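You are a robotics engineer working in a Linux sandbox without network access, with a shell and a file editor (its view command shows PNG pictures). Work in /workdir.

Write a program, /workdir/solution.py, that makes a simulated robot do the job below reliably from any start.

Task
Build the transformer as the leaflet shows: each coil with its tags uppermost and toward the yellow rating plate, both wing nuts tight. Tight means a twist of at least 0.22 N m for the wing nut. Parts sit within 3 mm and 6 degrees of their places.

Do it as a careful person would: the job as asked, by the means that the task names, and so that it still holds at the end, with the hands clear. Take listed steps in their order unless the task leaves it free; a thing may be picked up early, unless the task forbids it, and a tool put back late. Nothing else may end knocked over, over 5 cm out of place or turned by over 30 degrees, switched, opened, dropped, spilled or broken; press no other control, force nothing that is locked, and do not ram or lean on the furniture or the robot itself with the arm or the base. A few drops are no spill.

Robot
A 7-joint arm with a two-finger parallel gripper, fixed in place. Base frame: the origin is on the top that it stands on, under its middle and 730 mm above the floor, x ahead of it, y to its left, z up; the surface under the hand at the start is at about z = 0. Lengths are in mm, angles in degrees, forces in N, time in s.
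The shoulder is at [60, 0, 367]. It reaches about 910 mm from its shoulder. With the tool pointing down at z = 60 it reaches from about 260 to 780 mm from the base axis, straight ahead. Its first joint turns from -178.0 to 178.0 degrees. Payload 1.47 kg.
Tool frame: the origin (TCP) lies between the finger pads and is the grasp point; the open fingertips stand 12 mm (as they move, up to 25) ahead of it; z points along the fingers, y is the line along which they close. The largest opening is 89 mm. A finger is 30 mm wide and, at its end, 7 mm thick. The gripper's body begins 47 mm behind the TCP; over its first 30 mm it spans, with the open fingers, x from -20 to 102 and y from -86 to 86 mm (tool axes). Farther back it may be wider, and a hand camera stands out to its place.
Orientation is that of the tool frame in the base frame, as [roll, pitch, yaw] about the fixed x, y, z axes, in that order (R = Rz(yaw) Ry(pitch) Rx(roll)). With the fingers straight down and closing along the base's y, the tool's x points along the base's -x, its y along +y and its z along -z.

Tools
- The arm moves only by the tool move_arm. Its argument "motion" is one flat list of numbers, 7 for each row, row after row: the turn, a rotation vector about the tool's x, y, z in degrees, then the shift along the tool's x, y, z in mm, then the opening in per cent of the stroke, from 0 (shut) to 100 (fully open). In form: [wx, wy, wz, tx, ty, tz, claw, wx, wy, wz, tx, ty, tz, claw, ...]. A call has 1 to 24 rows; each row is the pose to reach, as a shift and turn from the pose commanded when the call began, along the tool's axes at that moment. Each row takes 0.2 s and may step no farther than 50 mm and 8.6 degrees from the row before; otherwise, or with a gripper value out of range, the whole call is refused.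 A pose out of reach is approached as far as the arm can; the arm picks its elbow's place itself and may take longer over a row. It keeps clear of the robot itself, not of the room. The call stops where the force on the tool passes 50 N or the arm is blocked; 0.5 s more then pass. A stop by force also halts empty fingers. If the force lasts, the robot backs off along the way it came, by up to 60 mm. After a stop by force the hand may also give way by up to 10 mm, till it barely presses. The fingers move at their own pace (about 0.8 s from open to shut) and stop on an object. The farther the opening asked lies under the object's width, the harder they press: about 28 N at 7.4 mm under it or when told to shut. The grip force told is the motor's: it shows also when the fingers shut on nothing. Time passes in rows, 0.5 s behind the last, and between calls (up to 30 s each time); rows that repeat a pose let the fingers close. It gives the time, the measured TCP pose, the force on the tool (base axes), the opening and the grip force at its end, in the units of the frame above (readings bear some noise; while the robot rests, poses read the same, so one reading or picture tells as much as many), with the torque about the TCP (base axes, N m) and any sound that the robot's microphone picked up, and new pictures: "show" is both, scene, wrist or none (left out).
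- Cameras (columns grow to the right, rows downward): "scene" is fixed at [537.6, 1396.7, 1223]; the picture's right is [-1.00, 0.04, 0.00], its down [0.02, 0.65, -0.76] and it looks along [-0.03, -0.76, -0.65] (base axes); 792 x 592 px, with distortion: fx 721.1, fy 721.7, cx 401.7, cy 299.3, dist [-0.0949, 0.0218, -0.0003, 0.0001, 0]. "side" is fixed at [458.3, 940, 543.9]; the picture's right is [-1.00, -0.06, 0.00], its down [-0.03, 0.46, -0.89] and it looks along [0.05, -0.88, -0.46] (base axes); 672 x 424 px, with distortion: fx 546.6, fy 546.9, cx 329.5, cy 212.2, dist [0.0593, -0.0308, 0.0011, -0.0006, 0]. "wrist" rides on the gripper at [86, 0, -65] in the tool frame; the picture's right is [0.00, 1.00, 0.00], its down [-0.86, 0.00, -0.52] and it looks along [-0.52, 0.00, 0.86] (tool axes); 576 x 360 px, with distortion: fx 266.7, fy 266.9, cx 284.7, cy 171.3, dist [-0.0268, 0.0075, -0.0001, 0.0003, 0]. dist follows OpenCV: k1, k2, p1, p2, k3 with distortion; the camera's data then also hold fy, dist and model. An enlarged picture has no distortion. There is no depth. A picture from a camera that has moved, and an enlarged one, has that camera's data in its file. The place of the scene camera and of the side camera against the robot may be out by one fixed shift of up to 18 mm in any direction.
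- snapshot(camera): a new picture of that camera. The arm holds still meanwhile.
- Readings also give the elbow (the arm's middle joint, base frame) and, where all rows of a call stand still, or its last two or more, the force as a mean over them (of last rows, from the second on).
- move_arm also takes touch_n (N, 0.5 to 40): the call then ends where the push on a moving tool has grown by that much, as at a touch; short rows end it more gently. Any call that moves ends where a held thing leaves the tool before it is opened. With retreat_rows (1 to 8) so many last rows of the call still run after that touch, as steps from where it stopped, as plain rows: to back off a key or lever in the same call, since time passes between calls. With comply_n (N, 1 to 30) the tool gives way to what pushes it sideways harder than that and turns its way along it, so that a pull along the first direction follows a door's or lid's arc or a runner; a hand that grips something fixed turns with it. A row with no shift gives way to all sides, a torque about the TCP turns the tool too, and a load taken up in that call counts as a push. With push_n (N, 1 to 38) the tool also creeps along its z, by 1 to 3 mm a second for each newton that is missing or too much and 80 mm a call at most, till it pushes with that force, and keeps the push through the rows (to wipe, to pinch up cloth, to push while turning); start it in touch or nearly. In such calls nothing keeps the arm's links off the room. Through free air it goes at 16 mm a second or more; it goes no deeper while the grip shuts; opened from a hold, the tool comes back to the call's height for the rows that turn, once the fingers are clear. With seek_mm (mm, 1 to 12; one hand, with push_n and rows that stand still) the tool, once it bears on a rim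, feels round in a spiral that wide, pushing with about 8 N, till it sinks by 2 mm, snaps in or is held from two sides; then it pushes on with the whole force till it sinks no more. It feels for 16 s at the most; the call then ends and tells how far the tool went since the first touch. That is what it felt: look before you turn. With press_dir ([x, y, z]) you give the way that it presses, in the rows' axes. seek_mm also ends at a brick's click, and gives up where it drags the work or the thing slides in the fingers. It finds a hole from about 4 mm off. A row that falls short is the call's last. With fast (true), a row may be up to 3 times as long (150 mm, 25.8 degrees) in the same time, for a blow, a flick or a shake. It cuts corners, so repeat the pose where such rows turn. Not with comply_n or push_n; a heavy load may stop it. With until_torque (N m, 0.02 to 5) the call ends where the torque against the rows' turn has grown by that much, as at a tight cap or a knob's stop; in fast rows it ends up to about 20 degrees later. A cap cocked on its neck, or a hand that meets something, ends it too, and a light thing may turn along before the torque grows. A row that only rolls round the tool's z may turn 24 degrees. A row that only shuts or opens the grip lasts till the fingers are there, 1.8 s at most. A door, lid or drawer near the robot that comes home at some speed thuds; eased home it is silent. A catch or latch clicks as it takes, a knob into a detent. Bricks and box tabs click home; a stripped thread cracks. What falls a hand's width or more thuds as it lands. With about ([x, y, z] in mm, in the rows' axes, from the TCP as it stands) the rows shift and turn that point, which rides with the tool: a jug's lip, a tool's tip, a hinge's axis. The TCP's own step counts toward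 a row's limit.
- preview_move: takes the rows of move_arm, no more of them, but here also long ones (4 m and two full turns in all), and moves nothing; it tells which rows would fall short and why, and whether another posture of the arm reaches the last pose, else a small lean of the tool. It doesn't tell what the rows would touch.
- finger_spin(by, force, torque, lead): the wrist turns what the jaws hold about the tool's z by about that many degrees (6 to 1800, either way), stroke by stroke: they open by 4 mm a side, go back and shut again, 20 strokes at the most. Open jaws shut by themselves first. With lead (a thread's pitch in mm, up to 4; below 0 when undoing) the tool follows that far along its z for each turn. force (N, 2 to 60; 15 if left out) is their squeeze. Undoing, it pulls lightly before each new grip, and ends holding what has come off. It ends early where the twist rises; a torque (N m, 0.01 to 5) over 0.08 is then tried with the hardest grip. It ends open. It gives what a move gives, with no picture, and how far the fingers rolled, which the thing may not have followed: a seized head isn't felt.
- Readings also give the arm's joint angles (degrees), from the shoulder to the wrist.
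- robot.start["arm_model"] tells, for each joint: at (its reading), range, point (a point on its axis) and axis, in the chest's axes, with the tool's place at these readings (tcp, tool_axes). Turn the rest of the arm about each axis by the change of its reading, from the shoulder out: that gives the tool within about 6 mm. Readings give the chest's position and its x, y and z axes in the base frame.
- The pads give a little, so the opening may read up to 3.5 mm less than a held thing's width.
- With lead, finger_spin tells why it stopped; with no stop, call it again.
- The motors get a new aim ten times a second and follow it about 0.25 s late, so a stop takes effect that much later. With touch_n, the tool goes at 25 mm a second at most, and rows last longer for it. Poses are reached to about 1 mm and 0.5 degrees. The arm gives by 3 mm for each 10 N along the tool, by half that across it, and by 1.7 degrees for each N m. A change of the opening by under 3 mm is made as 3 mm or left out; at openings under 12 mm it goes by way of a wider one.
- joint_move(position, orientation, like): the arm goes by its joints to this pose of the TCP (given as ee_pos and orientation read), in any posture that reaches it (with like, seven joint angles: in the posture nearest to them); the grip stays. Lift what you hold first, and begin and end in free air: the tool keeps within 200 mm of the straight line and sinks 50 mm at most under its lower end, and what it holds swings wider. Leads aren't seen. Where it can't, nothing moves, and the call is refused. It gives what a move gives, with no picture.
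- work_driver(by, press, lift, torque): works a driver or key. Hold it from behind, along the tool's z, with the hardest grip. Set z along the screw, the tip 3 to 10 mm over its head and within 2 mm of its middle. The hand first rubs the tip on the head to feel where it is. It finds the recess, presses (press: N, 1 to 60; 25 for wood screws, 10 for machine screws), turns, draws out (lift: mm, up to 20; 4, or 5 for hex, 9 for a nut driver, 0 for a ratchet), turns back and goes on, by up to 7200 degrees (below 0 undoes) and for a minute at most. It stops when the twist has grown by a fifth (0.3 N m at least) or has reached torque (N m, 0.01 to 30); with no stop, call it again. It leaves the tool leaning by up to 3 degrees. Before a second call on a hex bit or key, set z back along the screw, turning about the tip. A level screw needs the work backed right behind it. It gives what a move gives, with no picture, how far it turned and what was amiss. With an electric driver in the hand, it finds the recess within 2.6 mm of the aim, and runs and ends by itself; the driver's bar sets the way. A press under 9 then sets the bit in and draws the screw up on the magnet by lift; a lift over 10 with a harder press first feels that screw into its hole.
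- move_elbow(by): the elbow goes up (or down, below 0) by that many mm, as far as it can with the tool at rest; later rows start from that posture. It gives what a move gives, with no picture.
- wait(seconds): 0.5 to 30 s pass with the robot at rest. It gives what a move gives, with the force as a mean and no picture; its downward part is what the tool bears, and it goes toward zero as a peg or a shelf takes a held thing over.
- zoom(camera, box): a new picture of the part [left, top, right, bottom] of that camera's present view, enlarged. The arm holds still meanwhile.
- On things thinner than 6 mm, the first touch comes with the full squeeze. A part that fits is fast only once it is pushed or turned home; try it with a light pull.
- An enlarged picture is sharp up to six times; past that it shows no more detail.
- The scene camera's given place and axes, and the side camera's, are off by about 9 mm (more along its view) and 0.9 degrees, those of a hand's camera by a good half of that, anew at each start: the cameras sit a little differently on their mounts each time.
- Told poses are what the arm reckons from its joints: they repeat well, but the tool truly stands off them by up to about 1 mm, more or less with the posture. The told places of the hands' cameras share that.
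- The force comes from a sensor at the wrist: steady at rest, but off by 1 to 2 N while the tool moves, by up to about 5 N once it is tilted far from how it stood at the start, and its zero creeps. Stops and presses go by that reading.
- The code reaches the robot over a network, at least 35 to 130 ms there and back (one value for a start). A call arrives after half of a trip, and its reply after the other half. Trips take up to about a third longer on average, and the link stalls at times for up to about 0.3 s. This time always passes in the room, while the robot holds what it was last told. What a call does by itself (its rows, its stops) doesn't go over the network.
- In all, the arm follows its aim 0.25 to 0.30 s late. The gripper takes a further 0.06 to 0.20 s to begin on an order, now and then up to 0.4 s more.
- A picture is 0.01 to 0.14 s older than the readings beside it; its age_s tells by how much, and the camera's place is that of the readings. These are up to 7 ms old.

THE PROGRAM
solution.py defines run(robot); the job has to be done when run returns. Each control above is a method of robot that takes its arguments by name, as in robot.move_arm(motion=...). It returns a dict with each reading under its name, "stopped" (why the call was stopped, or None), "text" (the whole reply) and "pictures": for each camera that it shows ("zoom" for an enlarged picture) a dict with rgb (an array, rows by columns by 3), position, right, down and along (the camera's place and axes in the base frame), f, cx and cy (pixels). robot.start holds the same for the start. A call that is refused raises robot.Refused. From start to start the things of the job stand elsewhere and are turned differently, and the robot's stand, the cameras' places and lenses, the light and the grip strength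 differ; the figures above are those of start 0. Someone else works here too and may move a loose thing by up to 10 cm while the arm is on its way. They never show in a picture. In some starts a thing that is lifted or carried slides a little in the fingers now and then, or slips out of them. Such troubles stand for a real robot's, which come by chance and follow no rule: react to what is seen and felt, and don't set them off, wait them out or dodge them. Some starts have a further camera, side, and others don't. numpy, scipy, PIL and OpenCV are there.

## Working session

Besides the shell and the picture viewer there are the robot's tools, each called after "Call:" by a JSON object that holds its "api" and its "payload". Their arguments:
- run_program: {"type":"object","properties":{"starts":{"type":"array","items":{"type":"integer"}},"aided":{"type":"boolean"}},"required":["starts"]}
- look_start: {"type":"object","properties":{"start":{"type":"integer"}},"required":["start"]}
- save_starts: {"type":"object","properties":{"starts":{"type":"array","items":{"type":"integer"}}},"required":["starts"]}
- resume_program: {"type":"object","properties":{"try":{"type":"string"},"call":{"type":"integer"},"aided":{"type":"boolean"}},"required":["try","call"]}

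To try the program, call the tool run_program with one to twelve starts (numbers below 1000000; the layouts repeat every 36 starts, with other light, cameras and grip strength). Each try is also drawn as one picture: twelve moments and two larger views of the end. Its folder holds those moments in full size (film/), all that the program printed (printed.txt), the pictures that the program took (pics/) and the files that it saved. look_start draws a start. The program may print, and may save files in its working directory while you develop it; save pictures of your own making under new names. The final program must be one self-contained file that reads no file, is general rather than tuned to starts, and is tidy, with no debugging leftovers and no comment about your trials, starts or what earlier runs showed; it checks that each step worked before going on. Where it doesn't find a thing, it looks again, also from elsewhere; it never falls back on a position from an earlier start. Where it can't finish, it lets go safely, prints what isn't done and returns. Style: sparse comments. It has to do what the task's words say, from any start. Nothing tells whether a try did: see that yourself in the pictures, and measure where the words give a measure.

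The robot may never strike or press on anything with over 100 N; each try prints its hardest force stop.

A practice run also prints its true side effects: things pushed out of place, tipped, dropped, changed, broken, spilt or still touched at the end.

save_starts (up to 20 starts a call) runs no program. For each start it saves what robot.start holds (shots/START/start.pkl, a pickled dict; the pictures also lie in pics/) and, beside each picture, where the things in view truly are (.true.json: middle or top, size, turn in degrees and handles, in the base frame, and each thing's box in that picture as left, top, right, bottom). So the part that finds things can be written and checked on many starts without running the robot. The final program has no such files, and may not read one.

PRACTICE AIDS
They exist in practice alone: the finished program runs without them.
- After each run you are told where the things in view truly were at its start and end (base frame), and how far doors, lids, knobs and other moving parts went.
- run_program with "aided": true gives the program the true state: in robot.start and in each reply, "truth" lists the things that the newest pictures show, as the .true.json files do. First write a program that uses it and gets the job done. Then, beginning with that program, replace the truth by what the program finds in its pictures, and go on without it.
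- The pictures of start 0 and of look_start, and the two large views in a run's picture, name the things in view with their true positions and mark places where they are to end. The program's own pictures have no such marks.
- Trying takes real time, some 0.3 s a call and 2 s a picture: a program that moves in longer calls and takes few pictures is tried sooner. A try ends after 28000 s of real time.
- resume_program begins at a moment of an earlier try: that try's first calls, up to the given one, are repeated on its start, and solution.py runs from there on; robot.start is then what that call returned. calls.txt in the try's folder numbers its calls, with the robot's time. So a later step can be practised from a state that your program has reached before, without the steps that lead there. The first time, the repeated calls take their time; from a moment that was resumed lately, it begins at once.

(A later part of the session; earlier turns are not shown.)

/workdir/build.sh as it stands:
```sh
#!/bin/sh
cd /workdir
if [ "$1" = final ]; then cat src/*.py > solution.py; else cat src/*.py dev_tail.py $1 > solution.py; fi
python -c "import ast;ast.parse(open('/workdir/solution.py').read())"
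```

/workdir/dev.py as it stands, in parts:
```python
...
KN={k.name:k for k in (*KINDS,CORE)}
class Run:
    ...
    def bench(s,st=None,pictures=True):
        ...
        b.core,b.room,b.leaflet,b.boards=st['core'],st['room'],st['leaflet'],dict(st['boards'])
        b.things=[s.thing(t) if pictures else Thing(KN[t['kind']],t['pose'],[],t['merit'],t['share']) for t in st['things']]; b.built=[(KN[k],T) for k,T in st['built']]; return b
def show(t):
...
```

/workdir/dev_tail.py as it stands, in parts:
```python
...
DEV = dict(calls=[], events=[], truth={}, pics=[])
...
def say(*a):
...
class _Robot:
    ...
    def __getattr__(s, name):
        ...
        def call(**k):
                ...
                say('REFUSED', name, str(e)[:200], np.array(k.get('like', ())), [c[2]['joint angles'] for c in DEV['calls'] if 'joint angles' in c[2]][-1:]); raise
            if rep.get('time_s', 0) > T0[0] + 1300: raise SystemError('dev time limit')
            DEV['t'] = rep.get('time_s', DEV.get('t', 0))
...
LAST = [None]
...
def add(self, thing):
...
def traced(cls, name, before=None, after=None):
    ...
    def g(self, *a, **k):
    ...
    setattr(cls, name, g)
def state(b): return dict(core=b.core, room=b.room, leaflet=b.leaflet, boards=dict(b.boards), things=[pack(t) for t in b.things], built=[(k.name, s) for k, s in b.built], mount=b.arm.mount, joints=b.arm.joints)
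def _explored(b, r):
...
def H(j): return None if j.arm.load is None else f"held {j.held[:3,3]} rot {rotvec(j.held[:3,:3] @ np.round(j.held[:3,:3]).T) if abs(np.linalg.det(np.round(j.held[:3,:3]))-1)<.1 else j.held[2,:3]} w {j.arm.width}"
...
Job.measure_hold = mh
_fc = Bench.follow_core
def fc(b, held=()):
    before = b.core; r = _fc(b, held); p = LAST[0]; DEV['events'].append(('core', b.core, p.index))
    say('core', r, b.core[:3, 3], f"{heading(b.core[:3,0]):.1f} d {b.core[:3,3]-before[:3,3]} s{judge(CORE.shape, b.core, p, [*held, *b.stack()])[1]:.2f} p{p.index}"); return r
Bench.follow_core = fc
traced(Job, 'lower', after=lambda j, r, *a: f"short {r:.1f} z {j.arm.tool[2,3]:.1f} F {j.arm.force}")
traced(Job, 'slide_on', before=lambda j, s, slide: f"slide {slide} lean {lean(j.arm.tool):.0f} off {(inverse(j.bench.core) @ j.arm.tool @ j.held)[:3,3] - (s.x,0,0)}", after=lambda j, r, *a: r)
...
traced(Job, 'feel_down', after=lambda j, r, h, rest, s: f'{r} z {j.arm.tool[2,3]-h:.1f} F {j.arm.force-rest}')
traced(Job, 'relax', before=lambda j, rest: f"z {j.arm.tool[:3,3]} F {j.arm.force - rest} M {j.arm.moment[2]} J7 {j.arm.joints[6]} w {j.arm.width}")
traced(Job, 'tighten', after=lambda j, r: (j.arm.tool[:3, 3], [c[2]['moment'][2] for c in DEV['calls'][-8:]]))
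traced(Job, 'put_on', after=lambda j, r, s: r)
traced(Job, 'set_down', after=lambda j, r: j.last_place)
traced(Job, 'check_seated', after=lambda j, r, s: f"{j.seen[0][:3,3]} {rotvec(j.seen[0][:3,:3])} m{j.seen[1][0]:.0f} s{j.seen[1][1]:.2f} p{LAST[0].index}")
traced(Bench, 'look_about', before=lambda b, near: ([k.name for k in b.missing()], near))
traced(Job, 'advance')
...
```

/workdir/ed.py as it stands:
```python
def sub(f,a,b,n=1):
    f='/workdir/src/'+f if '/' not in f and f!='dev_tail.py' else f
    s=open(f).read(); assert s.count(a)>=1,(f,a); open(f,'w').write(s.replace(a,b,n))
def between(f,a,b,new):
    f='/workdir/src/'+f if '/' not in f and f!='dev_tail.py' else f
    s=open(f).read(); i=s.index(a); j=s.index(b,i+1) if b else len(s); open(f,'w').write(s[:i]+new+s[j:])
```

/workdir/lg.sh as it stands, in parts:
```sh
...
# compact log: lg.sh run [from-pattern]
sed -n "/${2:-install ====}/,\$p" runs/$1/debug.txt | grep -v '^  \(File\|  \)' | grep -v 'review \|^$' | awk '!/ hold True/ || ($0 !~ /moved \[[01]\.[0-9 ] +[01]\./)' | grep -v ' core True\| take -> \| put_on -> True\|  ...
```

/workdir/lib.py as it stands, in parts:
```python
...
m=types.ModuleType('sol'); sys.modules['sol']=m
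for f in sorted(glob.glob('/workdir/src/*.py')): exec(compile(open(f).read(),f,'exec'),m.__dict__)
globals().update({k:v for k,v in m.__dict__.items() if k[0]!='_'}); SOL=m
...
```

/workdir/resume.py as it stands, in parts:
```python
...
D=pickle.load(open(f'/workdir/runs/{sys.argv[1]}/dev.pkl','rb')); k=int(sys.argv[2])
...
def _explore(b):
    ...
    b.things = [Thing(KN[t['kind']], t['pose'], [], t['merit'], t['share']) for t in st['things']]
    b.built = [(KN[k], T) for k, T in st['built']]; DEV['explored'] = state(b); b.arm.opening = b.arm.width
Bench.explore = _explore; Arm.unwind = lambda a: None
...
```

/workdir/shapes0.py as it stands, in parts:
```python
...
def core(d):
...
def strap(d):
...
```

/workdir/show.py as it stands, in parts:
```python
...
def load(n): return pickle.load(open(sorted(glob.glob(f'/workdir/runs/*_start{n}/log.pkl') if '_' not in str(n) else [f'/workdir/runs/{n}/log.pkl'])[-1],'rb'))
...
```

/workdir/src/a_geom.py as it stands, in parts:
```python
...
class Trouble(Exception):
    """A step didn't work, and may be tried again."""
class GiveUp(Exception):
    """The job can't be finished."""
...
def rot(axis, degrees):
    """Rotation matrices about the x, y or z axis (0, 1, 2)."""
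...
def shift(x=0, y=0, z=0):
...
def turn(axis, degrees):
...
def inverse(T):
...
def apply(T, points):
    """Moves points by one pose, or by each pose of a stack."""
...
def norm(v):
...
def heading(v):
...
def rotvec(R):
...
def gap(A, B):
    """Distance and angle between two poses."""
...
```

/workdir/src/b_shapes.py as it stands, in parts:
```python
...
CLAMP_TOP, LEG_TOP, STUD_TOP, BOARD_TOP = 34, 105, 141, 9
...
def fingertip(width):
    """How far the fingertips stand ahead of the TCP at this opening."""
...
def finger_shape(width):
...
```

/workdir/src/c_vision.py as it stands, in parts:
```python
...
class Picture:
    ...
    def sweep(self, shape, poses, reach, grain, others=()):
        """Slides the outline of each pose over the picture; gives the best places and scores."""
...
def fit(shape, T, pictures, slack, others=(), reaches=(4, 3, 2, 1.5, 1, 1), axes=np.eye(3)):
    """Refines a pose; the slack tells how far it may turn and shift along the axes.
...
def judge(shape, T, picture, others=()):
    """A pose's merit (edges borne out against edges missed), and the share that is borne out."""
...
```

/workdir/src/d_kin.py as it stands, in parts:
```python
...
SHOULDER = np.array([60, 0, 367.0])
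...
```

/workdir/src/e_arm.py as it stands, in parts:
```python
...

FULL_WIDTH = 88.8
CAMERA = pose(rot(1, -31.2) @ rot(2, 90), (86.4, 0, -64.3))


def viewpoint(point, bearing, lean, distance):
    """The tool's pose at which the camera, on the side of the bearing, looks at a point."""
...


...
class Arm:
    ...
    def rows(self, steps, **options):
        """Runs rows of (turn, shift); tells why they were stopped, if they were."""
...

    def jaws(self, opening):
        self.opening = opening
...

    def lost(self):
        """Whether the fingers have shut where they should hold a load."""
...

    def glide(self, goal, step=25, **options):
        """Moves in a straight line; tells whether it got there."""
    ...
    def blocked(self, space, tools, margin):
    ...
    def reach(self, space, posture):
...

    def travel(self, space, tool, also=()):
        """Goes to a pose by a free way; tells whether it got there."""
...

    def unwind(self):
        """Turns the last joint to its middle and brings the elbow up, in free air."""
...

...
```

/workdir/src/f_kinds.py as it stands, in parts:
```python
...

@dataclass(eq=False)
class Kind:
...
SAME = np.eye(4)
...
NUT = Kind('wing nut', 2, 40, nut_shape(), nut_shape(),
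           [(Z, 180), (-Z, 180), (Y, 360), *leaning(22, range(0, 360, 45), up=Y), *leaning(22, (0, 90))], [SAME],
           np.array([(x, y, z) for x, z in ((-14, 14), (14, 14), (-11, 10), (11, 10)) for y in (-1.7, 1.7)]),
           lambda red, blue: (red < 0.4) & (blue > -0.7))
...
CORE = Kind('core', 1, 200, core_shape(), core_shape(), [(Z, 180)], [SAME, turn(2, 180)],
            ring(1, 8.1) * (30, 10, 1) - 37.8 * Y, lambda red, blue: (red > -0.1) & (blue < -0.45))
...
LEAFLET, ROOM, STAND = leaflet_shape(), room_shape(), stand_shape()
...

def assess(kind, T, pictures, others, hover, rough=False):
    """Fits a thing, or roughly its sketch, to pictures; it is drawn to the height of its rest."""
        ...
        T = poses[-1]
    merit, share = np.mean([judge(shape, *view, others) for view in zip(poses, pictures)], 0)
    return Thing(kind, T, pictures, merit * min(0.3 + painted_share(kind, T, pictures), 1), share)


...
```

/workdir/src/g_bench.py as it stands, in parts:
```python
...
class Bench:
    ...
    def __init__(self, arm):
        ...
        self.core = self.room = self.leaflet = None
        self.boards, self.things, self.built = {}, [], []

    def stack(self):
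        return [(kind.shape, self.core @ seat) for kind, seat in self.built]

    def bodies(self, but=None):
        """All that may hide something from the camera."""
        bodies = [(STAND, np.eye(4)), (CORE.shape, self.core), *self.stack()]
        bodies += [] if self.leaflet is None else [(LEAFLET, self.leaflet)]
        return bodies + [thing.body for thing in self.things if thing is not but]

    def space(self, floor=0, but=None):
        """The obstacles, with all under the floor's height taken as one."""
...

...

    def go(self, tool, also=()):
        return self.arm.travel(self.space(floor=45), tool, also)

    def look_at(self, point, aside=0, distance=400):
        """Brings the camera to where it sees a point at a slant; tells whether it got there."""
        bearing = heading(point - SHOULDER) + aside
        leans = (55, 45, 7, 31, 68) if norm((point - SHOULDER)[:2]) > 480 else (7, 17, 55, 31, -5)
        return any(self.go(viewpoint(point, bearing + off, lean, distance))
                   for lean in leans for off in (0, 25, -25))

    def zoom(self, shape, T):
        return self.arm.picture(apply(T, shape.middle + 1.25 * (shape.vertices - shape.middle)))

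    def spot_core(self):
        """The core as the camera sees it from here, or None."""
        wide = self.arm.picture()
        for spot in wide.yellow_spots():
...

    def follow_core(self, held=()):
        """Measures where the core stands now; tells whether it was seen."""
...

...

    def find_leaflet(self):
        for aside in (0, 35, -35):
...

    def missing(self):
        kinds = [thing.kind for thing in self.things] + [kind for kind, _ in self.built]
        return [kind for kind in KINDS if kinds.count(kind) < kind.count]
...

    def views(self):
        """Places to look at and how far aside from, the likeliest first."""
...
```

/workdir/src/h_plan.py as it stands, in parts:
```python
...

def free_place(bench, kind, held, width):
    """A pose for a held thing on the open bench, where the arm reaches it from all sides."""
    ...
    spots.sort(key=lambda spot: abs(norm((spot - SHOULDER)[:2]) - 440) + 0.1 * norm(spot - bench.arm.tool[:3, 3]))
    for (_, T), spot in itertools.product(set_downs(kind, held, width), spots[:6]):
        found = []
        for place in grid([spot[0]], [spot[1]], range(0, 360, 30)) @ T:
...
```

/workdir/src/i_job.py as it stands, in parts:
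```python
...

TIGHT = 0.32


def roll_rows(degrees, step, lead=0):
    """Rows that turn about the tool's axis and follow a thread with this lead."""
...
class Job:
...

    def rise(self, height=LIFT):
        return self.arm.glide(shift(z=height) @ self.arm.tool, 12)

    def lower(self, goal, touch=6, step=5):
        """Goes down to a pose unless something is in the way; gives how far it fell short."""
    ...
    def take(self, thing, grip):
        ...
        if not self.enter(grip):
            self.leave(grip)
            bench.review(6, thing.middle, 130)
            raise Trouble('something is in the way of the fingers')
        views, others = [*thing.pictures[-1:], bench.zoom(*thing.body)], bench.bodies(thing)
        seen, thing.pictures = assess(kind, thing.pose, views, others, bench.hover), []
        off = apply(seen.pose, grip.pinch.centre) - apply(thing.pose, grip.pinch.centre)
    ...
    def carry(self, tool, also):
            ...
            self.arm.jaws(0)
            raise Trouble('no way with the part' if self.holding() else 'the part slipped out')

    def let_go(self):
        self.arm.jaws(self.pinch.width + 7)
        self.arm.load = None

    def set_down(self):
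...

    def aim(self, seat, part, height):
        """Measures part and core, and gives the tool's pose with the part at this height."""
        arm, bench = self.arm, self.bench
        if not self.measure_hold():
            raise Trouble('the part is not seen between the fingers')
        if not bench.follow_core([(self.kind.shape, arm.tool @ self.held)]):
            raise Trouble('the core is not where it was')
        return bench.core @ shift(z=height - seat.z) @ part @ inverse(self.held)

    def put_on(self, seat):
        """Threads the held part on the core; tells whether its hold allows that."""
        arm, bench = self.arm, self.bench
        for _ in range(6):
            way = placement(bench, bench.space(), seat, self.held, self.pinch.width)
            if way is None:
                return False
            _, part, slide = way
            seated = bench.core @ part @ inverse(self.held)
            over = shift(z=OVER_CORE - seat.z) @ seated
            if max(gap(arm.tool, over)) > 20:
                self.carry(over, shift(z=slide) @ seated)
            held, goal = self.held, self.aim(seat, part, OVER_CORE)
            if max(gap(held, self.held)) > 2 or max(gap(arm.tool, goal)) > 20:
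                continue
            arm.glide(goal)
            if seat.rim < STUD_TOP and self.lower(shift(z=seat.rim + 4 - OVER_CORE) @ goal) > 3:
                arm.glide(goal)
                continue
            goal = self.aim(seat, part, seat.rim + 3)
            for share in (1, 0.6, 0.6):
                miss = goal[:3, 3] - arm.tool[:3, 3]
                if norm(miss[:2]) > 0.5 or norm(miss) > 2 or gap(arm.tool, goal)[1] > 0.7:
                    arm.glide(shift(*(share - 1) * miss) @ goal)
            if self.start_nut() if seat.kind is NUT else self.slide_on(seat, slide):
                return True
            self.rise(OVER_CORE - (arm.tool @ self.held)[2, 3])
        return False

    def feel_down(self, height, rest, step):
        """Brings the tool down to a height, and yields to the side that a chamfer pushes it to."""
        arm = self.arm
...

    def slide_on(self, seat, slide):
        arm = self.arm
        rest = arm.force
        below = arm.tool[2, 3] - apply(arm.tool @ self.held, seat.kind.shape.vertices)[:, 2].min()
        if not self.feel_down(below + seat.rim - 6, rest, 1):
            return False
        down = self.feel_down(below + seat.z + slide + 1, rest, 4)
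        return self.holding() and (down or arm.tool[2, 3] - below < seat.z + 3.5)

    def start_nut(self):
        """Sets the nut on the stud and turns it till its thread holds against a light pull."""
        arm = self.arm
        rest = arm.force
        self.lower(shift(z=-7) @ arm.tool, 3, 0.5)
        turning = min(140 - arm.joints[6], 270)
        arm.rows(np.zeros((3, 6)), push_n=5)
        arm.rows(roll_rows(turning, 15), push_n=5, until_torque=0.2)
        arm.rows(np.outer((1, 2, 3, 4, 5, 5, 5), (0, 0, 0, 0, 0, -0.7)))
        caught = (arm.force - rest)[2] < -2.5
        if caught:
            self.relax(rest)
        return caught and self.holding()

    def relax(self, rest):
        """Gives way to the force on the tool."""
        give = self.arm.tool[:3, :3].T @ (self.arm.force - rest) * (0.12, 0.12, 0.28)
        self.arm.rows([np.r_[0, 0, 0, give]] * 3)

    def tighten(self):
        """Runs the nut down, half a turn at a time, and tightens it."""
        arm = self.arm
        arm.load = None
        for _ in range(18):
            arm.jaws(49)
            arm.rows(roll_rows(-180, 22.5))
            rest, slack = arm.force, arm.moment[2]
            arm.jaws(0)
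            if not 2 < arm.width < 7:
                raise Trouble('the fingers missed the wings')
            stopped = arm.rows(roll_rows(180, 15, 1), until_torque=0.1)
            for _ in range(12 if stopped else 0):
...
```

```bash
cd /workdir && cp -r src src_bak_ctx4 && cat > /tmp/e1.py <<'E'
import sys; sys.path.insert(0,'/workdir')
from ed import *
# ---- arm
between('e_arm.py','    def jaws(self','    def lost','''    def jaws(self, opening, then=(STILL,), **options):
        """Opens or shuts the fingers, then runs these rows."""
        self.opening = opening
        return self.rows([STILL, *then], **options)

    def carried(self):
        return [] if self.load is None else [(self.load.shape, self.tool @ self.load.pose)]

''')
sub('e_arm.py','FULL_WIDTH = 88.8\n','FULL_WIDTH = 88.8\nSTILL = np.zeros(6)\n')
between('e_arm.py','def viewpoint','@dataclass','''def viewpoint(point, bearing, lean, distance, above=0):
    """The tool's pose at which the camera, on the side of the bearing, looks at a point."""
    R = rot(2, bearing) @ rot(1, -lean) @ rot(0, 180)
    return pose(R, point - R @ apply(CAMERA, (0, -above, distance)))


''')
between('e_arm.py','    def travel(self','    def unwind','')
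# ---- kinds
sub('f_kinds.py','''    merit, share = np.mean([judge(shape, *view, others) for view in zip(poses, pictures)], 0)
    return Thing(kind, T, pictures, merit * min(0.3 + painted_share(kind, T, pictures), 1), share)
''','''    return rated(kind, shape, poses, pictures, others)
''')
sub('f_kinds.py','def assess(','''def rated(kind, shape, poses, pictures, others):
    """A thing with the merit that its edges and its colour give it."""
    merit, share = np.mean([judge(shape, *view, others) for view in zip(poses, pictures)], 0)
    merit *= min(0.3 + painted_share(kind, poses[-1], pictures), 1)
    return Thing(kind, poses[-1], pictures, merit, share)


def assess(''')
# ---- bench
between('g_bench.py','    def bodies(self','    def space','''    def bodies(self, but=None):
        """All that may hide something from the camera, but for one thing or shape."""
        bodies = [(STAND, SAME), (CORE.shape, self.core), (LEAFLET, self.leaflet), *self.stack(),
                  *self.arm.carried(), *(thing.body for thing in self.things if thing is not but)]
        return [(shape, T) for shape, T in bodies if T is not None and shape is not but]

''')
between('g_bench.py','    def go(self','    def zoom','''    def go(self, tool, also=()):
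        """Goes to a pose by a way well over the bench; tells whether it got there."""
        arm, space = self.arm, self.space(floor=45)
        if arm.blocked(space, tool, 0):
            return False
        posture = self.space().posture(tool, arm.joints, also)
        return posture is not None and arm.reach(space, posture)

    def look_at(self, point, aside=0, distance=400):
        """Brings the camera to where it sees a point at a slant; tells whether it got there."""
        bearing, above = heading(point - SHOULDER) + aside, 0 if self.arm.load is None else 80
        leans = (55, 45, 7, 31, 68) if norm((point - SHOULDER)[:2]) > 480 else (7, 17, 55, 31, -5)
        return any(self.go(viewpoint(point, bearing + off, lean, distance, above))
                   for lean in leans for off in (0, 25, -25))

''')
between('g_bench.py','    def follow_core','    def find_leaflet','''    def follow_core(self, guess=None):
        """Measures where the core stands now; tells whether it was seen."""
        before, self.core = self.core, self.core if guess is None else guess
        picture, others = self.zoom(CORE.shape, self.core), self.bodies(CORE.shape)
        T = fit(CORE.shape, self.core, [picture], (0.15, 0.15, 3, 4, 4, 0.5), others,
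                (5, 4, 3, 2, 1.5, 1, 1))[0]
        seen = judge(CORE.shape, T, picture, others)[1] > 0.5
        self.core = T if seen else before
        return seen

    def refind_core(self):
        """Looks from farther off for a core that has been moved."""
        steps = range(-105, 106, 35)
        for aside in (0, 40, -40):
            if self.look_at(self.core[:3, 3], aside):
                poses = self.core @ grid(steps, steps, range(-45, 46, 3))
                poses, scores = self.arm.picture().sweep(CORE.shape, poses, 20, 3, self.arm.carried())
                if any(self.follow_core(T) for T in poses[np.argsort(-scores)[:3]]):
                    return
        raise Trouble('the core is not where it was')

    def fixture(self, shape, poses, picture):
        """The best of some poses for a thing that stands level, or None."""
        others = self.bodies(shape)
        poses, scores = picture.sweep(shape, self.room @ poses, 20, 3, others)
        fits = [fit(shape, T, [picture], (0.05, 0.05, 5, 15, 15, 0.5), others, (12, 8, 5, 3, 2, 2))[0]
                for T in poses[np.argsort(-scores)[:8]]]
        best = max(fits, key=lambda T: judge(shape, T, picture, others)[0])
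        return levelled(best) if judge(shape, best, picture, others)[1] > SURE else None

''')
sub('g_bench.py','    def views(self):','''    def seated(self, seat):
        """Whether a part is seen on its seat, or a nut anywhere on its stud; notes it as built."""
        kind, home = seat.kind, self.core @ seat.pose
        picture, others = self.zoom(kind.shape, home), self.bodies()
        starts = [home]
        if kind is NUT:
            starts = [shift(z=z) @ home @ turn(2, yaw) for z in (0, 5) for yaw in range(0, 180, 15)]
        fits = (fit(kind.shape, T, [picture], (3, 3, 8, 1, 1, 2), others) for T in starts)
        seen = max((rated(kind, kind.shape, T, [picture], others) for T in fits),
                   key=lambda thing: thing.merit)
        off = inverse(home) @ seen.pose
        self.seen = (off, (seen.merit, seen.share))
        if seen.share < 0.52 or seen.merit < 0.3 * kind.least or norm(off[:2, 3]) > 2.5:
            return False
        if kind is not NUT and (abs(off[2, 3]) > 3 or gap(off, SAME)[1] > 6):
            return False
        self.built.append((kind, seat.pose @ shift(z=off[2, 3]) @ turn(2, heading(off[:3, 0]))
                           if kind is NUT else seat.pose))
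        return True

    def examine(self, seat):
        """Tells whether a part has got to its seat; one that hangs over it is noted as loose."""
        if self.seated(seat):
            return True
        for aside in (-40, 40):
            if self.look_at(apply(self.core, (seat.x, 0, seat.z)), aside, 280):
                if not self.follow_core():
                    self.refind_core()
                if self.seated(seat):
                    return True
        picture, others = self.zoom(CORE.shape, self.core), self.bodies()
        self.add(best_of(identify([seat.kind], apply(self.core, (seat.x, 0, z)), 15, picture, others, self.hover)
                         for z in np.arange(seat.z, seat.rim + 8, 8)))
        return False

    def views(self):''')
# ---- plan
sub('h_plan.py','''def free_place(bench''','''def plain_set_down(kind, held, width):
    """A held thing's pose over the origin with the fingers straight down, however it then lies."""
    T = turn(0, 180) @ held
    lowest = min(apply(T, kind.shape.vertices)[:, 2].min(), -fingertip(width + 7) - 1.5)
    return shift(z=0.5 - lowest) @ T


def free_place(bench''')
sub('h_plan.py','''    for (_, T), spot in itertools.product(set_downs(kind, held, width), spots[:6]):
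''','''    ways = [T for _, T in set_downs(kind, held, width)] + [plain_set_down(kind, held, width)]
    for T, spot in itertools.product(ways, spots[:6]):
''')
# ---- job
sub('i_job.py','''        self.leave(grip)
        self.measure_hold()
''','''        self.leave(grip)
        if self.on_core(thing.middle):
            self.rise(OVER_CORE - self.lowest())
        self.measure_hold()
''')
sub('i_job.py','''    def rise(self''','''    def lowest(self):
        """The height of the lowest point of the fingers and of what they hold."""
        bodies = [(finger_shape(round(self.arm.width)), self.arm.tool), *self.arm.carried()]
        return min(apply(T, shape.vertices)[:, 2].min() for shape, T in bodies)

    def on_core(self, point):
        return (np.abs(apply(inverse(self.bench.core), point)[:2]) < (75, 40)).all()

    def rise(self''')
between('i_job.py','    def aim(self','    def feel_down','''    def aim(self, seat, part, height):
        """Measures part and core, and gives the tool's pose with the part at this height."""
        bench = self.bench
        if not self.measure_hold():
            raise Trouble('the part is not seen between the fingers')
        if not bench.follow_core():
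            self.rise(OVER_CORE - self.lowest())
            bench.refind_core()
            if not self.holding():
                raise Trouble('the part slipped out')
        return bench.core @ shift(z=height - seat.z) @ part @ inverse(self.held)

    def put_on(self, seat):
        """Threads the held part on the core; tells whether its hold allows that."""
        arm, bench = self.arm, self.bench
        for _ in range(6):
            way = placement(bench, bench.space(), seat, self.held, self.pinch.width)
            if way is None:
                return False
            _, part, slide = way
            seated = bench.core @ part @ inverse(self.held)
            over = shift(z=OVER_CORE - seat.z) @ seated
            if max(gap(arm.tool, over)) > 20:
                self.carry(over, shift(z=slide) @ seated)
            held, over = self.held, self.aim(seat, part, OVER_CORE)
            if max(gap(held, self.held)) > 2 or max(gap(arm.tool, over)) > 20:
                continue
            arm.glide(over)
            if seat.rim == STUD_TOP or self.lower(shift(z=seat.rim + 4 - OVER_CORE) @ over) < 3:
                goal = self.aim(seat, part, seat.rim + 3)
                if max(gap(arm.tool, goal)) > 20:
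                    continue
                self.settle(goal)
                on = self.start_nut() if seat.kind is NUT else self.slide_on(seat, slide)
                if not self.holding() or on:
                    return True
            if not self.holding():
                return True
            self.rise(over[2, 3] - arm.tool[2, 3])
        return False

    def settle(self, goal):
        """Comes to a pose as closely as the joints allow."""
        arm = self.arm
        for share in (1, 0.6, 0.6):
            miss = goal[:3, 3] - arm.tool[:3, 3]
            if norm(miss[:2]) > 0.5 or norm(miss) > 2 or gap(arm.tool, goal)[1] > 0.7:
                arm.glide(shift(*(share - 1) * miss) @ goal)

''')
between('i_job.py','    def slide_on',None,'''    def slide_on(self, seat, slide):
        """Brings the held part down the leg or the studs; tells whether it went."""
        arm = self.arm
        rest = arm.force
        below = arm.tool[2, 3] - apply(arm.tool @ self.held, seat.kind.shape.vertices)[:, 2].min()
        if not self.feel_down(below + seat.rim - 6, rest, 1):
            return False
        down = self.feel_down(below + seat.z + slide + 1, rest, 4)
        return down or arm.tool[2, 3] - below < seat.z + 3.5

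    def start_nut(self):
        """Sets the nut on the stud and turns it; tells whether it then holds against a light pull."""
        arm = self.arm
        rest = arm.force
        self.lower(shift(z=-7) @ arm.tool, 3, 0.5)
        arm.rows([STILL] * 3, push_n=5)
        arm.rows(roll_rows(min(140 - arm.joints[6], 270), 15), push_n=5, until_torque=0.2)
        for pull in (3.3, 1.4, 1.4, 1.4):
            arm.rows(np.outer((0.3, 0.6, 1, 1, 1), (0, 0, 0, 0, 0, -pull)))
            if (arm.force - rest)[2] < -2.5:
                arm.rows([self.give(rest)] * 3)
                return True
        return False

    def give(self, rest):
        """The row that gives way to the force on the tool."""
        return np.r_[0, 0, 0, self.arm.tool[:3, :3].T @ (self.arm.force - rest) * (0.08, 0.12, 0.28)]

    def grips_wings(self):
        return 2 < self.arm.width < 8

    def snug(self, slack):
        """Turns the nut on in small steps; tells whether its twist has got to TIGHT."""
        arm = self.arm
        for step in range(20):
            arm.rows(roll_rows(3.5, 2, 1))
            twist = arm.moment[2] - slack
            if twist > TIGHT:
                return True
            if step > 3 and twist < 0.05 or arm.joints[6] > 165:
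                break
        return False

    def run_down(self, aside=STILL):
        """Turns the nut by half turns till it is tight; tells whether it got so."""
        arm = self.arm
        for _ in range(18):
            back = roll_rows(-180, 22.5) if arm.joints[6] > 20 else []
            arm.jaws(WINGS_FREE, np.array([STILL, *back]) + aside)
            rest, slack = arm.force, arm.moment[2]
            stopped = arm.jaws(0, roll_rows(min(95 - arm.joints[6], 180), 15, 1), until_torque=0.1)
            if not self.grips_wings():
                break
            if stopped and self.snug(slack):
                return True
            aside = self.give(rest)
        return False

    def retighten(self, nut):
        """Takes a nut on its stud by the wings; tells whether it is tight or could be made so."""
        arm, bench = self.arm, self.bench
        grips = [nut @ turn(2, yaw) @ inverse(BY_THE_WINGS) for yaw in (0, 180)]
        postures = [bench.space().posture(shift(z=25) @ bench.core @ grip, arm.joints) for grip in grips]
        grip = grips[int(np.argmin([np.inf if q is None else abs(q[6] + 20) for q in postures]))]
        if not bench.go(shift(z=25) @ bench.core @ grip, [bench.core @ grip]):
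            return False
        arm.jaws(WINGS_FREE)
        if not bench.follow_core():
            bench.refind_core()
            return False
        tight = False
        arm.glide(shift(z=25) @ bench.core @ grip)
        if self.lower(bench.core @ grip) < 3:
            self.settle(bench.core @ grip)
            slack = arm.moment[2]
            arm.jaws(0)
            tight = self.grips_wings() and (self.snug(slack) or self.run_down())
            arm.jaws(WINGS_FREE)
        self.rise(OVER_CORE + 20 - self.lowest())
        return tight

    def advance(self, seat):
        """Handles one thing for a seat; tells whether that has filled the seat."""
        thing, grip = self.approach(*self.choose(seat))
        if grip.push is not None:
            self.push(thing, grip)
            return False
        self.take(thing, grip)
        if thing.kind is not seat.kind or not self.put_on(seat):
            self.set_down()
            return False
        if seat.kind is NUT and self.holding():
            aside, self.arm.load = np.r_[0, 0, 0, (self.held - BY_THE_WINGS)[:3, 3]], None
            self.run_down(aside)
        self.let_go()
        self.rise(OVER_CORE + 20 - self.lowest())
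        if not self.bench.examine(seat):
            raise Trouble('the part is not on its seat')
        return True

    def recover(self, seat):
        """Frees the hand and looks for what was lost; tells whether that fell on its seat."""
        if self.holding():
            self.set_down()
            return False
        if self.on_core(self.last_place):
            self.rise(OVER_CORE + 20 - self.lowest())
        self.arm.jaws(FULL_WIDTH)
        if self.on_core(self.last_place) and self.bench.examine(seat):
            return True
        self.bench.look_about(self.last_place)
        return False

    def install(self, seat):
        troubled = False
        for _ in range(14):
            try:
                if troubled and self.recover(seat) or self.advance(seat):
                    return
                troubled = False
            except Trouble:
                troubled = True
        raise GiveUp(f'the {seat.kind.name} would not go on')

    def check_nuts(self):
        """Makes sure of each nut's twist, now that both bear on the strap."""
        for kind, nut in self.bench.built:
            if kind is NUT and not any(self.retighten(nut) for _ in range(3)):
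                raise GiveUp('a wing nut is not tight')

    def withdraw(self):
        """Puts down what is held, and takes the open hand away."""
        arm = self.arm
        if self.holding():
            try:
                self.set_down()
            except Trouble:
                self.lower(shift(z=-self.lowest()) @ arm.tool, 4)
                self.let_go()
        self.rise(OVER_CORE + 80 - self.lowest())
        arm.jaws(FULL_WIDTH)


def run(robot):
    job = Job(robot)
    try:
        job.arm.unwind()
        job.bench.explore()
        for seat in SEATS:
            job.install(seat)
        job.check_nuts()
    except (GiveUp, Trouble, robot.Refused) as reason:
        left = [seat.kind.name for seat in SEATS[len(job.bench.built):]]
        print(f'Not finished: {reason}.', f'Not put on: {", ".join(left)}.' if left else '')
    job.withdraw()
''')
sub('i_job.py','TIGHT = 0.32\n','TIGHT = 0.32\nWINGS_FREE = 49\nBY_THE_WINGS = shift(z=11 + fingertip(3.4)) @ turn(0, 180)\n')
sub('i_job.py','''    def rise(self, height=LIFT):
        return self.arm.glide(shift(z=height) @ self.arm.tool, 12)
''','''    def rise(self, height=LIFT):
        if height > 0:
            self.arm.glide(shift(z=height) @ self.arm.tool, 12)
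''')
sub('i_job.py','''        self.arm.jaws(self.pinch.width + 7)
        self.arm.load = None
''','''        self.arm.jaws(self.pinch.width + 7)
        self.arm.load, self.last_place = None, self.arm.tool[:3, 3]
''')
# ---- dev tail
between('dev_tail.py','_fc = Bench.follow_core',"traced(Job, 'lower'",'''_fc = Bench.follow_core
def fc(b, guess=None):
    before = b.core; r = _fc(b, guess); p = LAST[0]; DEV['events'].append(('core', b.core, p.index))
    say('core', r, b.core[:3, 3], f"{heading(b.core[:3,0]):.1f} d {b.core[:3,3]-before[:3,3]} s{judge(CORE.shape, b.core, p, b.bodies(CORE.shape))[1]:.2f} p{p.index}"); return r
Bench.follow_core = fc
''')
between('dev_tail.py',"traced(Job, 'relax'","traced(Job, 'put_on'",'''traced(Job, 'give', before=lambda j, rest: f"z {j.arm.tool[:3,3]} F {j.arm.force - rest} M {j.arm.moment[2]} J7 {j.arm.joints[6]} w {j.arm.width}")
traced(Job, 'snug', after=lambda j, r, slack: f"{r} slack {slack} J7 {j.arm.joints[6]} {[c[2]['moment'][2] for c in DEV['calls'][-12:] if 'moment' in c[2]]}")
traced(Job, 'run_down', after=lambda j, r, *a: (r, j.arm.tool[:3, 3]))
traced(Job, 'retighten', after=lambda j, r, *a: r)
traced(Job, 'push', after=lambda j, r, t, g: g.push)
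traced(Bench, 'refind_core')
''')
between('dev_tail.py',"traced(Job, 'check_seated'","traced(Bench, 'look_about'",'''traced(Bench, 'seated', after=lambda j, r, s: f"{r} {j.seen[0][:3,3]} {rotvec(j.seen[0][:3,:3])} m{j.seen[1][0]:.0f} s{j.seen[1][1]:.2f} p{LAST[0].index}")
''')
sub('dev_tail.py','T0[0] + 1300','T0[0] + 1600')
E
python /tmp/e1.py && sed -i 's/self.bench.space(floor=45)/XX/' src/g_bench.py && grep -n "travel\|follow_core" src/*.py && python -c "
from lib import *
print(BY_THE_WINGS, fingertip(3.4))"; sed -i "s/ | grep -v ' core True/ | grep -v ' give z\\\\| core True/" lg.sh; cat lg.sh
```

```text
src/g_bench.py:131:    def follow_core(self, guess=None):
src/g_bench.py:148:                if any(self.follow_core(T) for T in poses[np.argsort(-scores)[:3]]):
src/g_bench.py:257:                if not self.follow_core():
src/i_job.py:200:        if not bench.follow_core():
src/i_job.py:326:        if not bench.follow_core():
[[ 1.    0.    0.    0.  ]
 [ 0.   -1.   -0.    0.  ]
 [ 0.    0.   -1.   35.48]
 [ 0.    0.    0.    1.  ]] 24.481393966038695
#!/bin/sh
# compact log: lg.sh run [from-pattern]
sed -n "/${2:-install ====}/,\$p" runs/$1/debug.txt | grep -v '^  \(File\|  \)' | grep -v 'review \|^$' | awk '!/ hold True/ || ($0 !~ /moved \[[01]\.[0-9 ] +[01]\./)' | grep -v ' give z\| core True\| take -> \| put_on -> True\| slide_on -> True\|lower -> short -\?0\.\| approach -> ' | cut -c1-${3:-190}
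```

```bash
cd /workdir && grep -h ' core ' runs/01[5-9]*/debug.txt | grep -o ' s0\.[0-9]*' | sort | uniq -c | tr '\n' ' '
cat > /tmp/e2.py <<'E'
import sys; sys.path.insert(0,'/workdir')
from ed import *
between('g_bench.py','    def follow_core','    def fixture','''    def fit_core(self, guess):
        """The core's pose near a guess, and the share of its edges that bears this out."""
        before, self.core = self.core, guess
        picture, others = self.zoom(CORE.shape, guess), self.bodies(CORE.shape)
        self.core = before
        T = fit(CORE.shape, guess, [picture], (0.15, 0.15, 3, 4, 4, 0.5), others,
                (5, 4, 3, 2, 1.5, 1, 1))[0]
        return T, judge(CORE.shape, T, picture, others)[1]

    def follow_core(self, *guesses):
        """Measures where the core stands now; tells whether it was seen."""
        T, share = max(map(self.fit_core, guesses or [self.core]), key=lambda found: found[1])
        seen = share > (0.55 if guesses else 0.47)
        if seen:
            self.core = T
        return seen

    def refind_core(self):
        """Looks from farther off for a core that may have been moved."""
        steps = range(-105, 106, 35)
        for aside in (0, 40, -40):
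            if self.look_at(self.core[:3, 3], aside):
                poses = self.core @ grid(steps, steps, range(-45, 46, 3))
                poses, scores = self.arm.picture().sweep(CORE.shape, poses, 20, 3, self.arm.carried())
                if self.follow_core(self.core, *poses[np.argsort(-scores)[:3]]):
                    return
        raise Trouble('the core is not where it was')

''')
sub('g_bench.py','self.boards, self.things, self.built = {}, [], []','self.boards, self.things, self.built = {}, [], {}')
sub('g_bench.py','return [(kind.shape, self.core @ seat) for kind, seat in self.built]','return [(seat.kind.shape, self.core @ T) for seat, T in self.built.items()]')
sub('g_bench.py','[thing.kind for thing in self.things] + [kind for kind, _ in self.built]','[each.kind for each in (*self.things, *self.built)]')
between('g_bench.py','''        self.built.append((kind, seat.pose @''','        return True','''        as_seen = shift(z=off[2, 3]) @ turn(2, heading(off[:3, 0]))
        self.built[seat] = seat.pose @ (as_seen if kind is NUT else SAME)
''')
between('i_job.py','    def aim(self','    def settle','''    def aim(self, seat, part, height):
        """The tool's pose with the held part at this height over its place."""
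        return self.bench.core @ shift(z=height - seat.z) @ part @ inverse(self.held)

    def put_on(self, seat):
        """Threads the held part on the core; tells whether its hold allows that."""
        arm, bench = self.arm, self.bench
        seen = True
        for attempt in range(7):
            if not seen or attempt == 3:
                bench.refind_core()
            self.check_grip()
            way = placement(bench, bench.space(), seat, self.held, self.pinch.width)
            if way is None:
                return False
            held, (_, part, slide) = self.held, way
            if max(gap(arm.tool, self.aim(seat, part, OVER_CORE))) > 20:
                self.carry(self.aim(seat, part, OVER_CORE), self.aim(seat, part, seat.z + slide))
            if not self.measure_hold():
                raise Trouble('the part is not seen between the fingers')
            seen, over = bench.follow_core(), self.aim(seat, part, OVER_CORE)
            if seen and max(gap(held, self.held)) < 2 and max(gap(arm.tool, over)) < 20:
                arm.glide(over)
                if self.thread(seat, part, slide) or not self.holding():
                    return True
                self.rise(over[2, 3] - arm.tool[2, 3])
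        return False

    def thread(self, seat, part, slide):
        """Comes down to the rim, measures again and goes on; tells whether the part went on."""
        if seat.rim < STUD_TOP and self.lower(self.aim(seat, part, seat.rim + 4)) > 3:
            return False
        self.measure_hold()
        self.bench.follow_core()
        self.settle(self.aim(seat, part, seat.rim + 3))
        return self.start_nut() if seat.kind is NUT else self.slide_on(seat, slide)

''')
sub('i_job.py','''    def lowest(self):''','''    def check_grip(self):
        if not self.holding():
            raise Trouble('the part slipped out')

    def lowest(self):''')
sub('i_job.py','''        if not self.holding():
            raise Trouble('the part slipped out')
        picture, centre''','''        self.check_grip()
        picture, centre''')
sub('i_job.py','''            raise Trouble('no way with the part' if self.holding() else 'the part slipped out')''','''            self.check_grip()
            raise Trouble('no way with the part')''')
sub('i_job.py','''        if not self.bench.examine(seat):
            raise Trouble('the part is not on its seat')''','''        if not self.bench.seated(seat):
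            raise Trouble('the part is not seen on its seat')''')
between('i_job.py','    def check_nuts','    def withdraw','''    def secure(self, seat):
        """Makes sure of a nut's twist, now that both bear on the strap."""
        bench = self.bench
        for _ in range(3):
            del bench.built[seat]
            if not bench.examine(seat):
                self.install(seat)
            if self.retighten(bench.built[seat]):
                return
        raise GiveUp('a wing nut is not tight')

''')
between('i_job.py','        job.check_nuts()','    job.withdraw()','''        for seat in SEATS[-2:]:
            job.secure(seat)
    except (GiveUp, Trouble, robot.Refused) as reason:
        left = [seat.kind.name for seat in SEATS if seat not in job.bench.built]
        print(f'Not finished: {reason}.', f'Not put on: {", ".join(left)}.' if left else '')
''')
sub('dev_tail.py','def fc(b, guess=None):','def fc(b, *guess):')
sub('dev_tail.py','_fc(b, guess)','_fc(b, *guess)')
sub('dev_tail.py','built=[(k.name, s) for k, s in b.built]','built=[(k.kind.name, s) for k, s in b.built.items()]')
sub('./resume.py',"b.built = [(KN[k], T) for k, T in st['built']]","b.built = {{s: T for s, (k, T) in zip(SEATS, st['built'])}}")
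sub('./dev.py',"b.built=[(KN[k],T) for k,T in st['built']]","b.built={s_:T for s_,(k,T) in zip(SEATS,st['built'])}")
E
python /tmp/e2.py; ./build.sh; cat resume.py | tail -4; sed -n '495,505p' runs/019_start11/calls.txt; python resume.py 019_start11 11
```

```text
      1  s0.56       1  s0.58       1  s0.59       2  s0.61       4  s0.62       3  s0.65      16  s0.66      27  s0.67      22  s0.68      23  s0.69      24  s0.70      16  s0.71       4  s0.72       7  s0.73       7  s0.74       4  s0.75       6  s0.76       5  s0.77       1  s0.78       4  s0.79       2  s0.80       2  s0.81       1  s0.82       3  s0.83       1  s0.86 open('/workdir/solution.py','w').write(src+tail)
n=e[2]
while D['calls'][n-1][0]=='zoom': n-=1
print('resume at call',n)
495 718.1 s move_arm
496 719.1 s move_arm
497 720.1 s move_arm
498 721.1 s move_arm
499 722.1 s move_arm
500 723.2 s move_arm
501 724.2 s move_arm
502 725.0 s move_arm
503 726.2 s move_arm
504 727.5 s move_arm
505 727.5 s zoom
resume at call 152
```

```bash
cd /workdir && python - <<'E'
from ed import *
sub('./resume.py',"print('resume at call',n)","print('resume at call',n+len(open(f'/workdir/runs/{sys.argv[1]}/calls.txt').readlines())-len(D['calls']))")
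E
cat > x_nuts.py <<'E'

# ---- nuts only: get each nut into the wing grip, then put it aside
def _put(j, seat):
    ok = placement(j.bench, j.bench.space(), seat, j.held, j.pinch.width) is not None
    say('NUT READY' if ok else 'needs regrip', H(j))
    if ok:
        print('ready', H(j)); j.set_down(); j.bench.things.pop(); j.bench.built[seat] = inverse(j.bench.core) @ shift(*j.last_place); raise StopIteration
    return False
Job.put_on = _put
_inst = Job.install
def _i(j, s):
    if s.kind is NUT:
        try: _inst(j, s)
        except StopIteration: pass
Job.install = _i
Job.secure = lambda j, s: None
E
./build.sh x_nuts.py; grep -A16 "start 7 \|start 17 " tab.txt | grep 'nut\|start'; grep 'wing nut\|== ' tab.txt | awk '/==/{printf "\n%s:",$3} /nut/{printf "  (%s %s %s %s tilt %s)",$3,$4,$5,$6,$11}'; nproc
```

```text
== start 7 [329.2, -322.7, 310.8] ['scene', 'wrist', 'side'] 15
   wing nut [170.0, -371.0, 8.0] r=408 [38.0, 15.0, 21.0] 75.0 82 [-7.0, 24.0] 
   wing nut [648.0, 278.0, 7.0] r=705 [38.0, 15.0, 21.0] 109.0 117 [-5.0, 18.0] 
== start 8 [350.0, -218.0, 311.9] ['scene', 'wrist', 'side'] 15
== start 17 [368.6, 336.9, 264.2] ['scene', 'wrist', 'side'] 16
   wing nut [163.0, 526.0, 7.0] r=550 [38.0, 15.0, 21.0] -96.0 90 [-5.0, 20.0] 
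   wing nut [297.0, -142.0, 7.0] r=329 [38.0, 15.0, 21.0] 16.0 117 [-5.0, 18.0] 
== start 18 [193.6, -368.4, 326.6] ['scene', 'wrist', 'side'] 15

0:  ([193.0, -265.0, 11.0] r=327 tilt 0)  ([787.0, 295.0, 8.0] r=840 tilt 90)
1:  ([390.0, -48.0, 7.0] r=392 tilt 88)  ([408.0, 558.0, 8.0] r=691 tilt 90)
2:  ([98.0, -446.0, 8.0] r=456 tilt 90)  ([487.0, 139.0, 17.0] r=506 tilt 90)
3:  ([25.0, -286.0, 20.0] r=287 tilt 0)  ([393.0, 151.0, 8.0] r=421 tilt 86)
4:  ([67.0, -389.0, 8.0] r=394 tilt 90)  ([533.0, 295.0, 8.0] r=609 tilt 90)
5:  ([105.0, -437.0, 8.0] r=449 tilt 83)  ([541.0, 23.0, 16.0] r=541 tilt 90)
6:  ([111.0, -356.0, 8.0] r=372 tilt 90)  ([590.0, 169.0, 17.0] r=613 tilt 90)
7:  ([170.0, -371.0, 8.0] r=408 tilt 82)  ([648.0, 278.0, 7.0] r=705 tilt 117)
8:  ([137.0, -285.0, 8.0] r=316 tilt 90)  ([441.0, 253.0, 17.0] r=508 tilt 90)
9:  ([63.0, -352.0, 8.0] r=357 tilt 90)  ([514.0, 100.0, 17.0] r=523 tilt 90)
10:  ([117.0, -283.0, 8.0] r=306 tilt 90)  ([630.0, 173.0, 17.0] r=653 tilt 90)
11:  ([93.0, -206.0, 20.0] r=226 tilt 0)  ([582.0, 354.0, 8.0] r=681 tilt 90)
12:  ([-76.0, -274.0, 8.0] r=284 tilt 90)  ([517.0, -405.0, 8.0] r=656 tilt 91)
13:  ([386.0, -183.0, 8.0] r=427 tilt 82)  ([671.0, 274.0, 17.0] r=724 tilt 90)
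14:  ([35.0, -355.0, 8.0] r=356 tilt 90)  ([529.0, 201.0, 17.0] r=565 tilt 90)
15:  ([118.0, -267.0, 8.0] r=291 tilt 90)  ([612.0, 357.0, 17.0] r=708 tilt 90)
16:  ([98.0, -370.0, 17.0] r=382 tilt 90)  ([742.0, -173.0, 8.0] r=761 tilt 90)
17:  ([163.0, 526.0, 7.0] r=550 tilt 90)  ([297.0, -142.0, 7.0] r=329 tilt 117)
18:  ([-60.0, -311.0, 8.0] r=316 tilt 90)  ([733.0, -311.0, 10.0] r=796 tilt 73)
19:  ([267.0, -166.0, 17.0] r=314 tilt 90)  ([546.0, 341.0, 16.0] r=643 tilt 117)
20:  ([258.0, -311.0, 8.0] r=404 tilt 85)  ([451.0, 178.0, 17.0] r=484 tilt 90)
21:  ([199.0, -321.0, 8.0] r=377 tilt 84)  ([538.0, 323.0, 7.0] r=627 tilt 117)
22:  ([196.0, -292.0, 8.0] r=351 tilt 90)  ([554.0, 329.0, 8.0] r=644 tilt 90)
23:  ([96.0, -332.0, 8.0] r=345 tilt 90)  ([535.0, 65.0, 17.0] r=538 tilt 90)
24:  ([99.0, -321.0, 8.0] r=335 tilt 90)  ([646.0, 270.0, 8.0] r=700 tilt 90)
25:  ([238.0, -327.0, 7.0] r=404 tilt 117)  ([377.0, 143.0, 8.0] r=403 tilt 86)
26:  ([55.0, -434.0, 8.0] r=437 tilt 90)  ([484.0, 265.0, 8.0] r=551 tilt 90)
27:  ([195.0, -264.0, 8.0] r=328 tilt 90)  ([553.0, 324.0, 7.0] r=640 tilt 88)
28:  ([171.0, 154.0, 10.0] r=230 tilt 75)  ([296.0, -572.0, 8.0] r=644 tilt 90)
29:  ([55.0, -336.0, 7.0] r=340 tilt 90)  ([482.0, 35.0, 17.0] r=483 tilt 90)
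30:  ([25.0, -216.0, 20.0] r=217 tilt 0)  ([452.0, 114.0, 16.0] r=466 tilt 90)
31:  ([95.0, -145.0, 20.0] r=173 tilt 0)  ([454.0, 305.0, 8.0] r=546 tilt 90)
32:  ([176.0, 595.0, 8.0] r=620 tilt 90)  ([337.0, -209.0, 8.0] r=396 tilt 90)
33:  ([160.0, -373.0, 8.0] r=405 tilt 90)  ([667.0, 88.0, 8.0] r=672 tilt 90)
34:  ([138.0, -300.0, 8.0] r=330 tilt 90)  ([601.0, 252.0, 17.0] r=651 tilt 90)
35:  ([-46.0, -386.0, 7.0] r=388 tilt 89)  ([746.0, -302.0, 8.0] r=804 tilt 90)2
```

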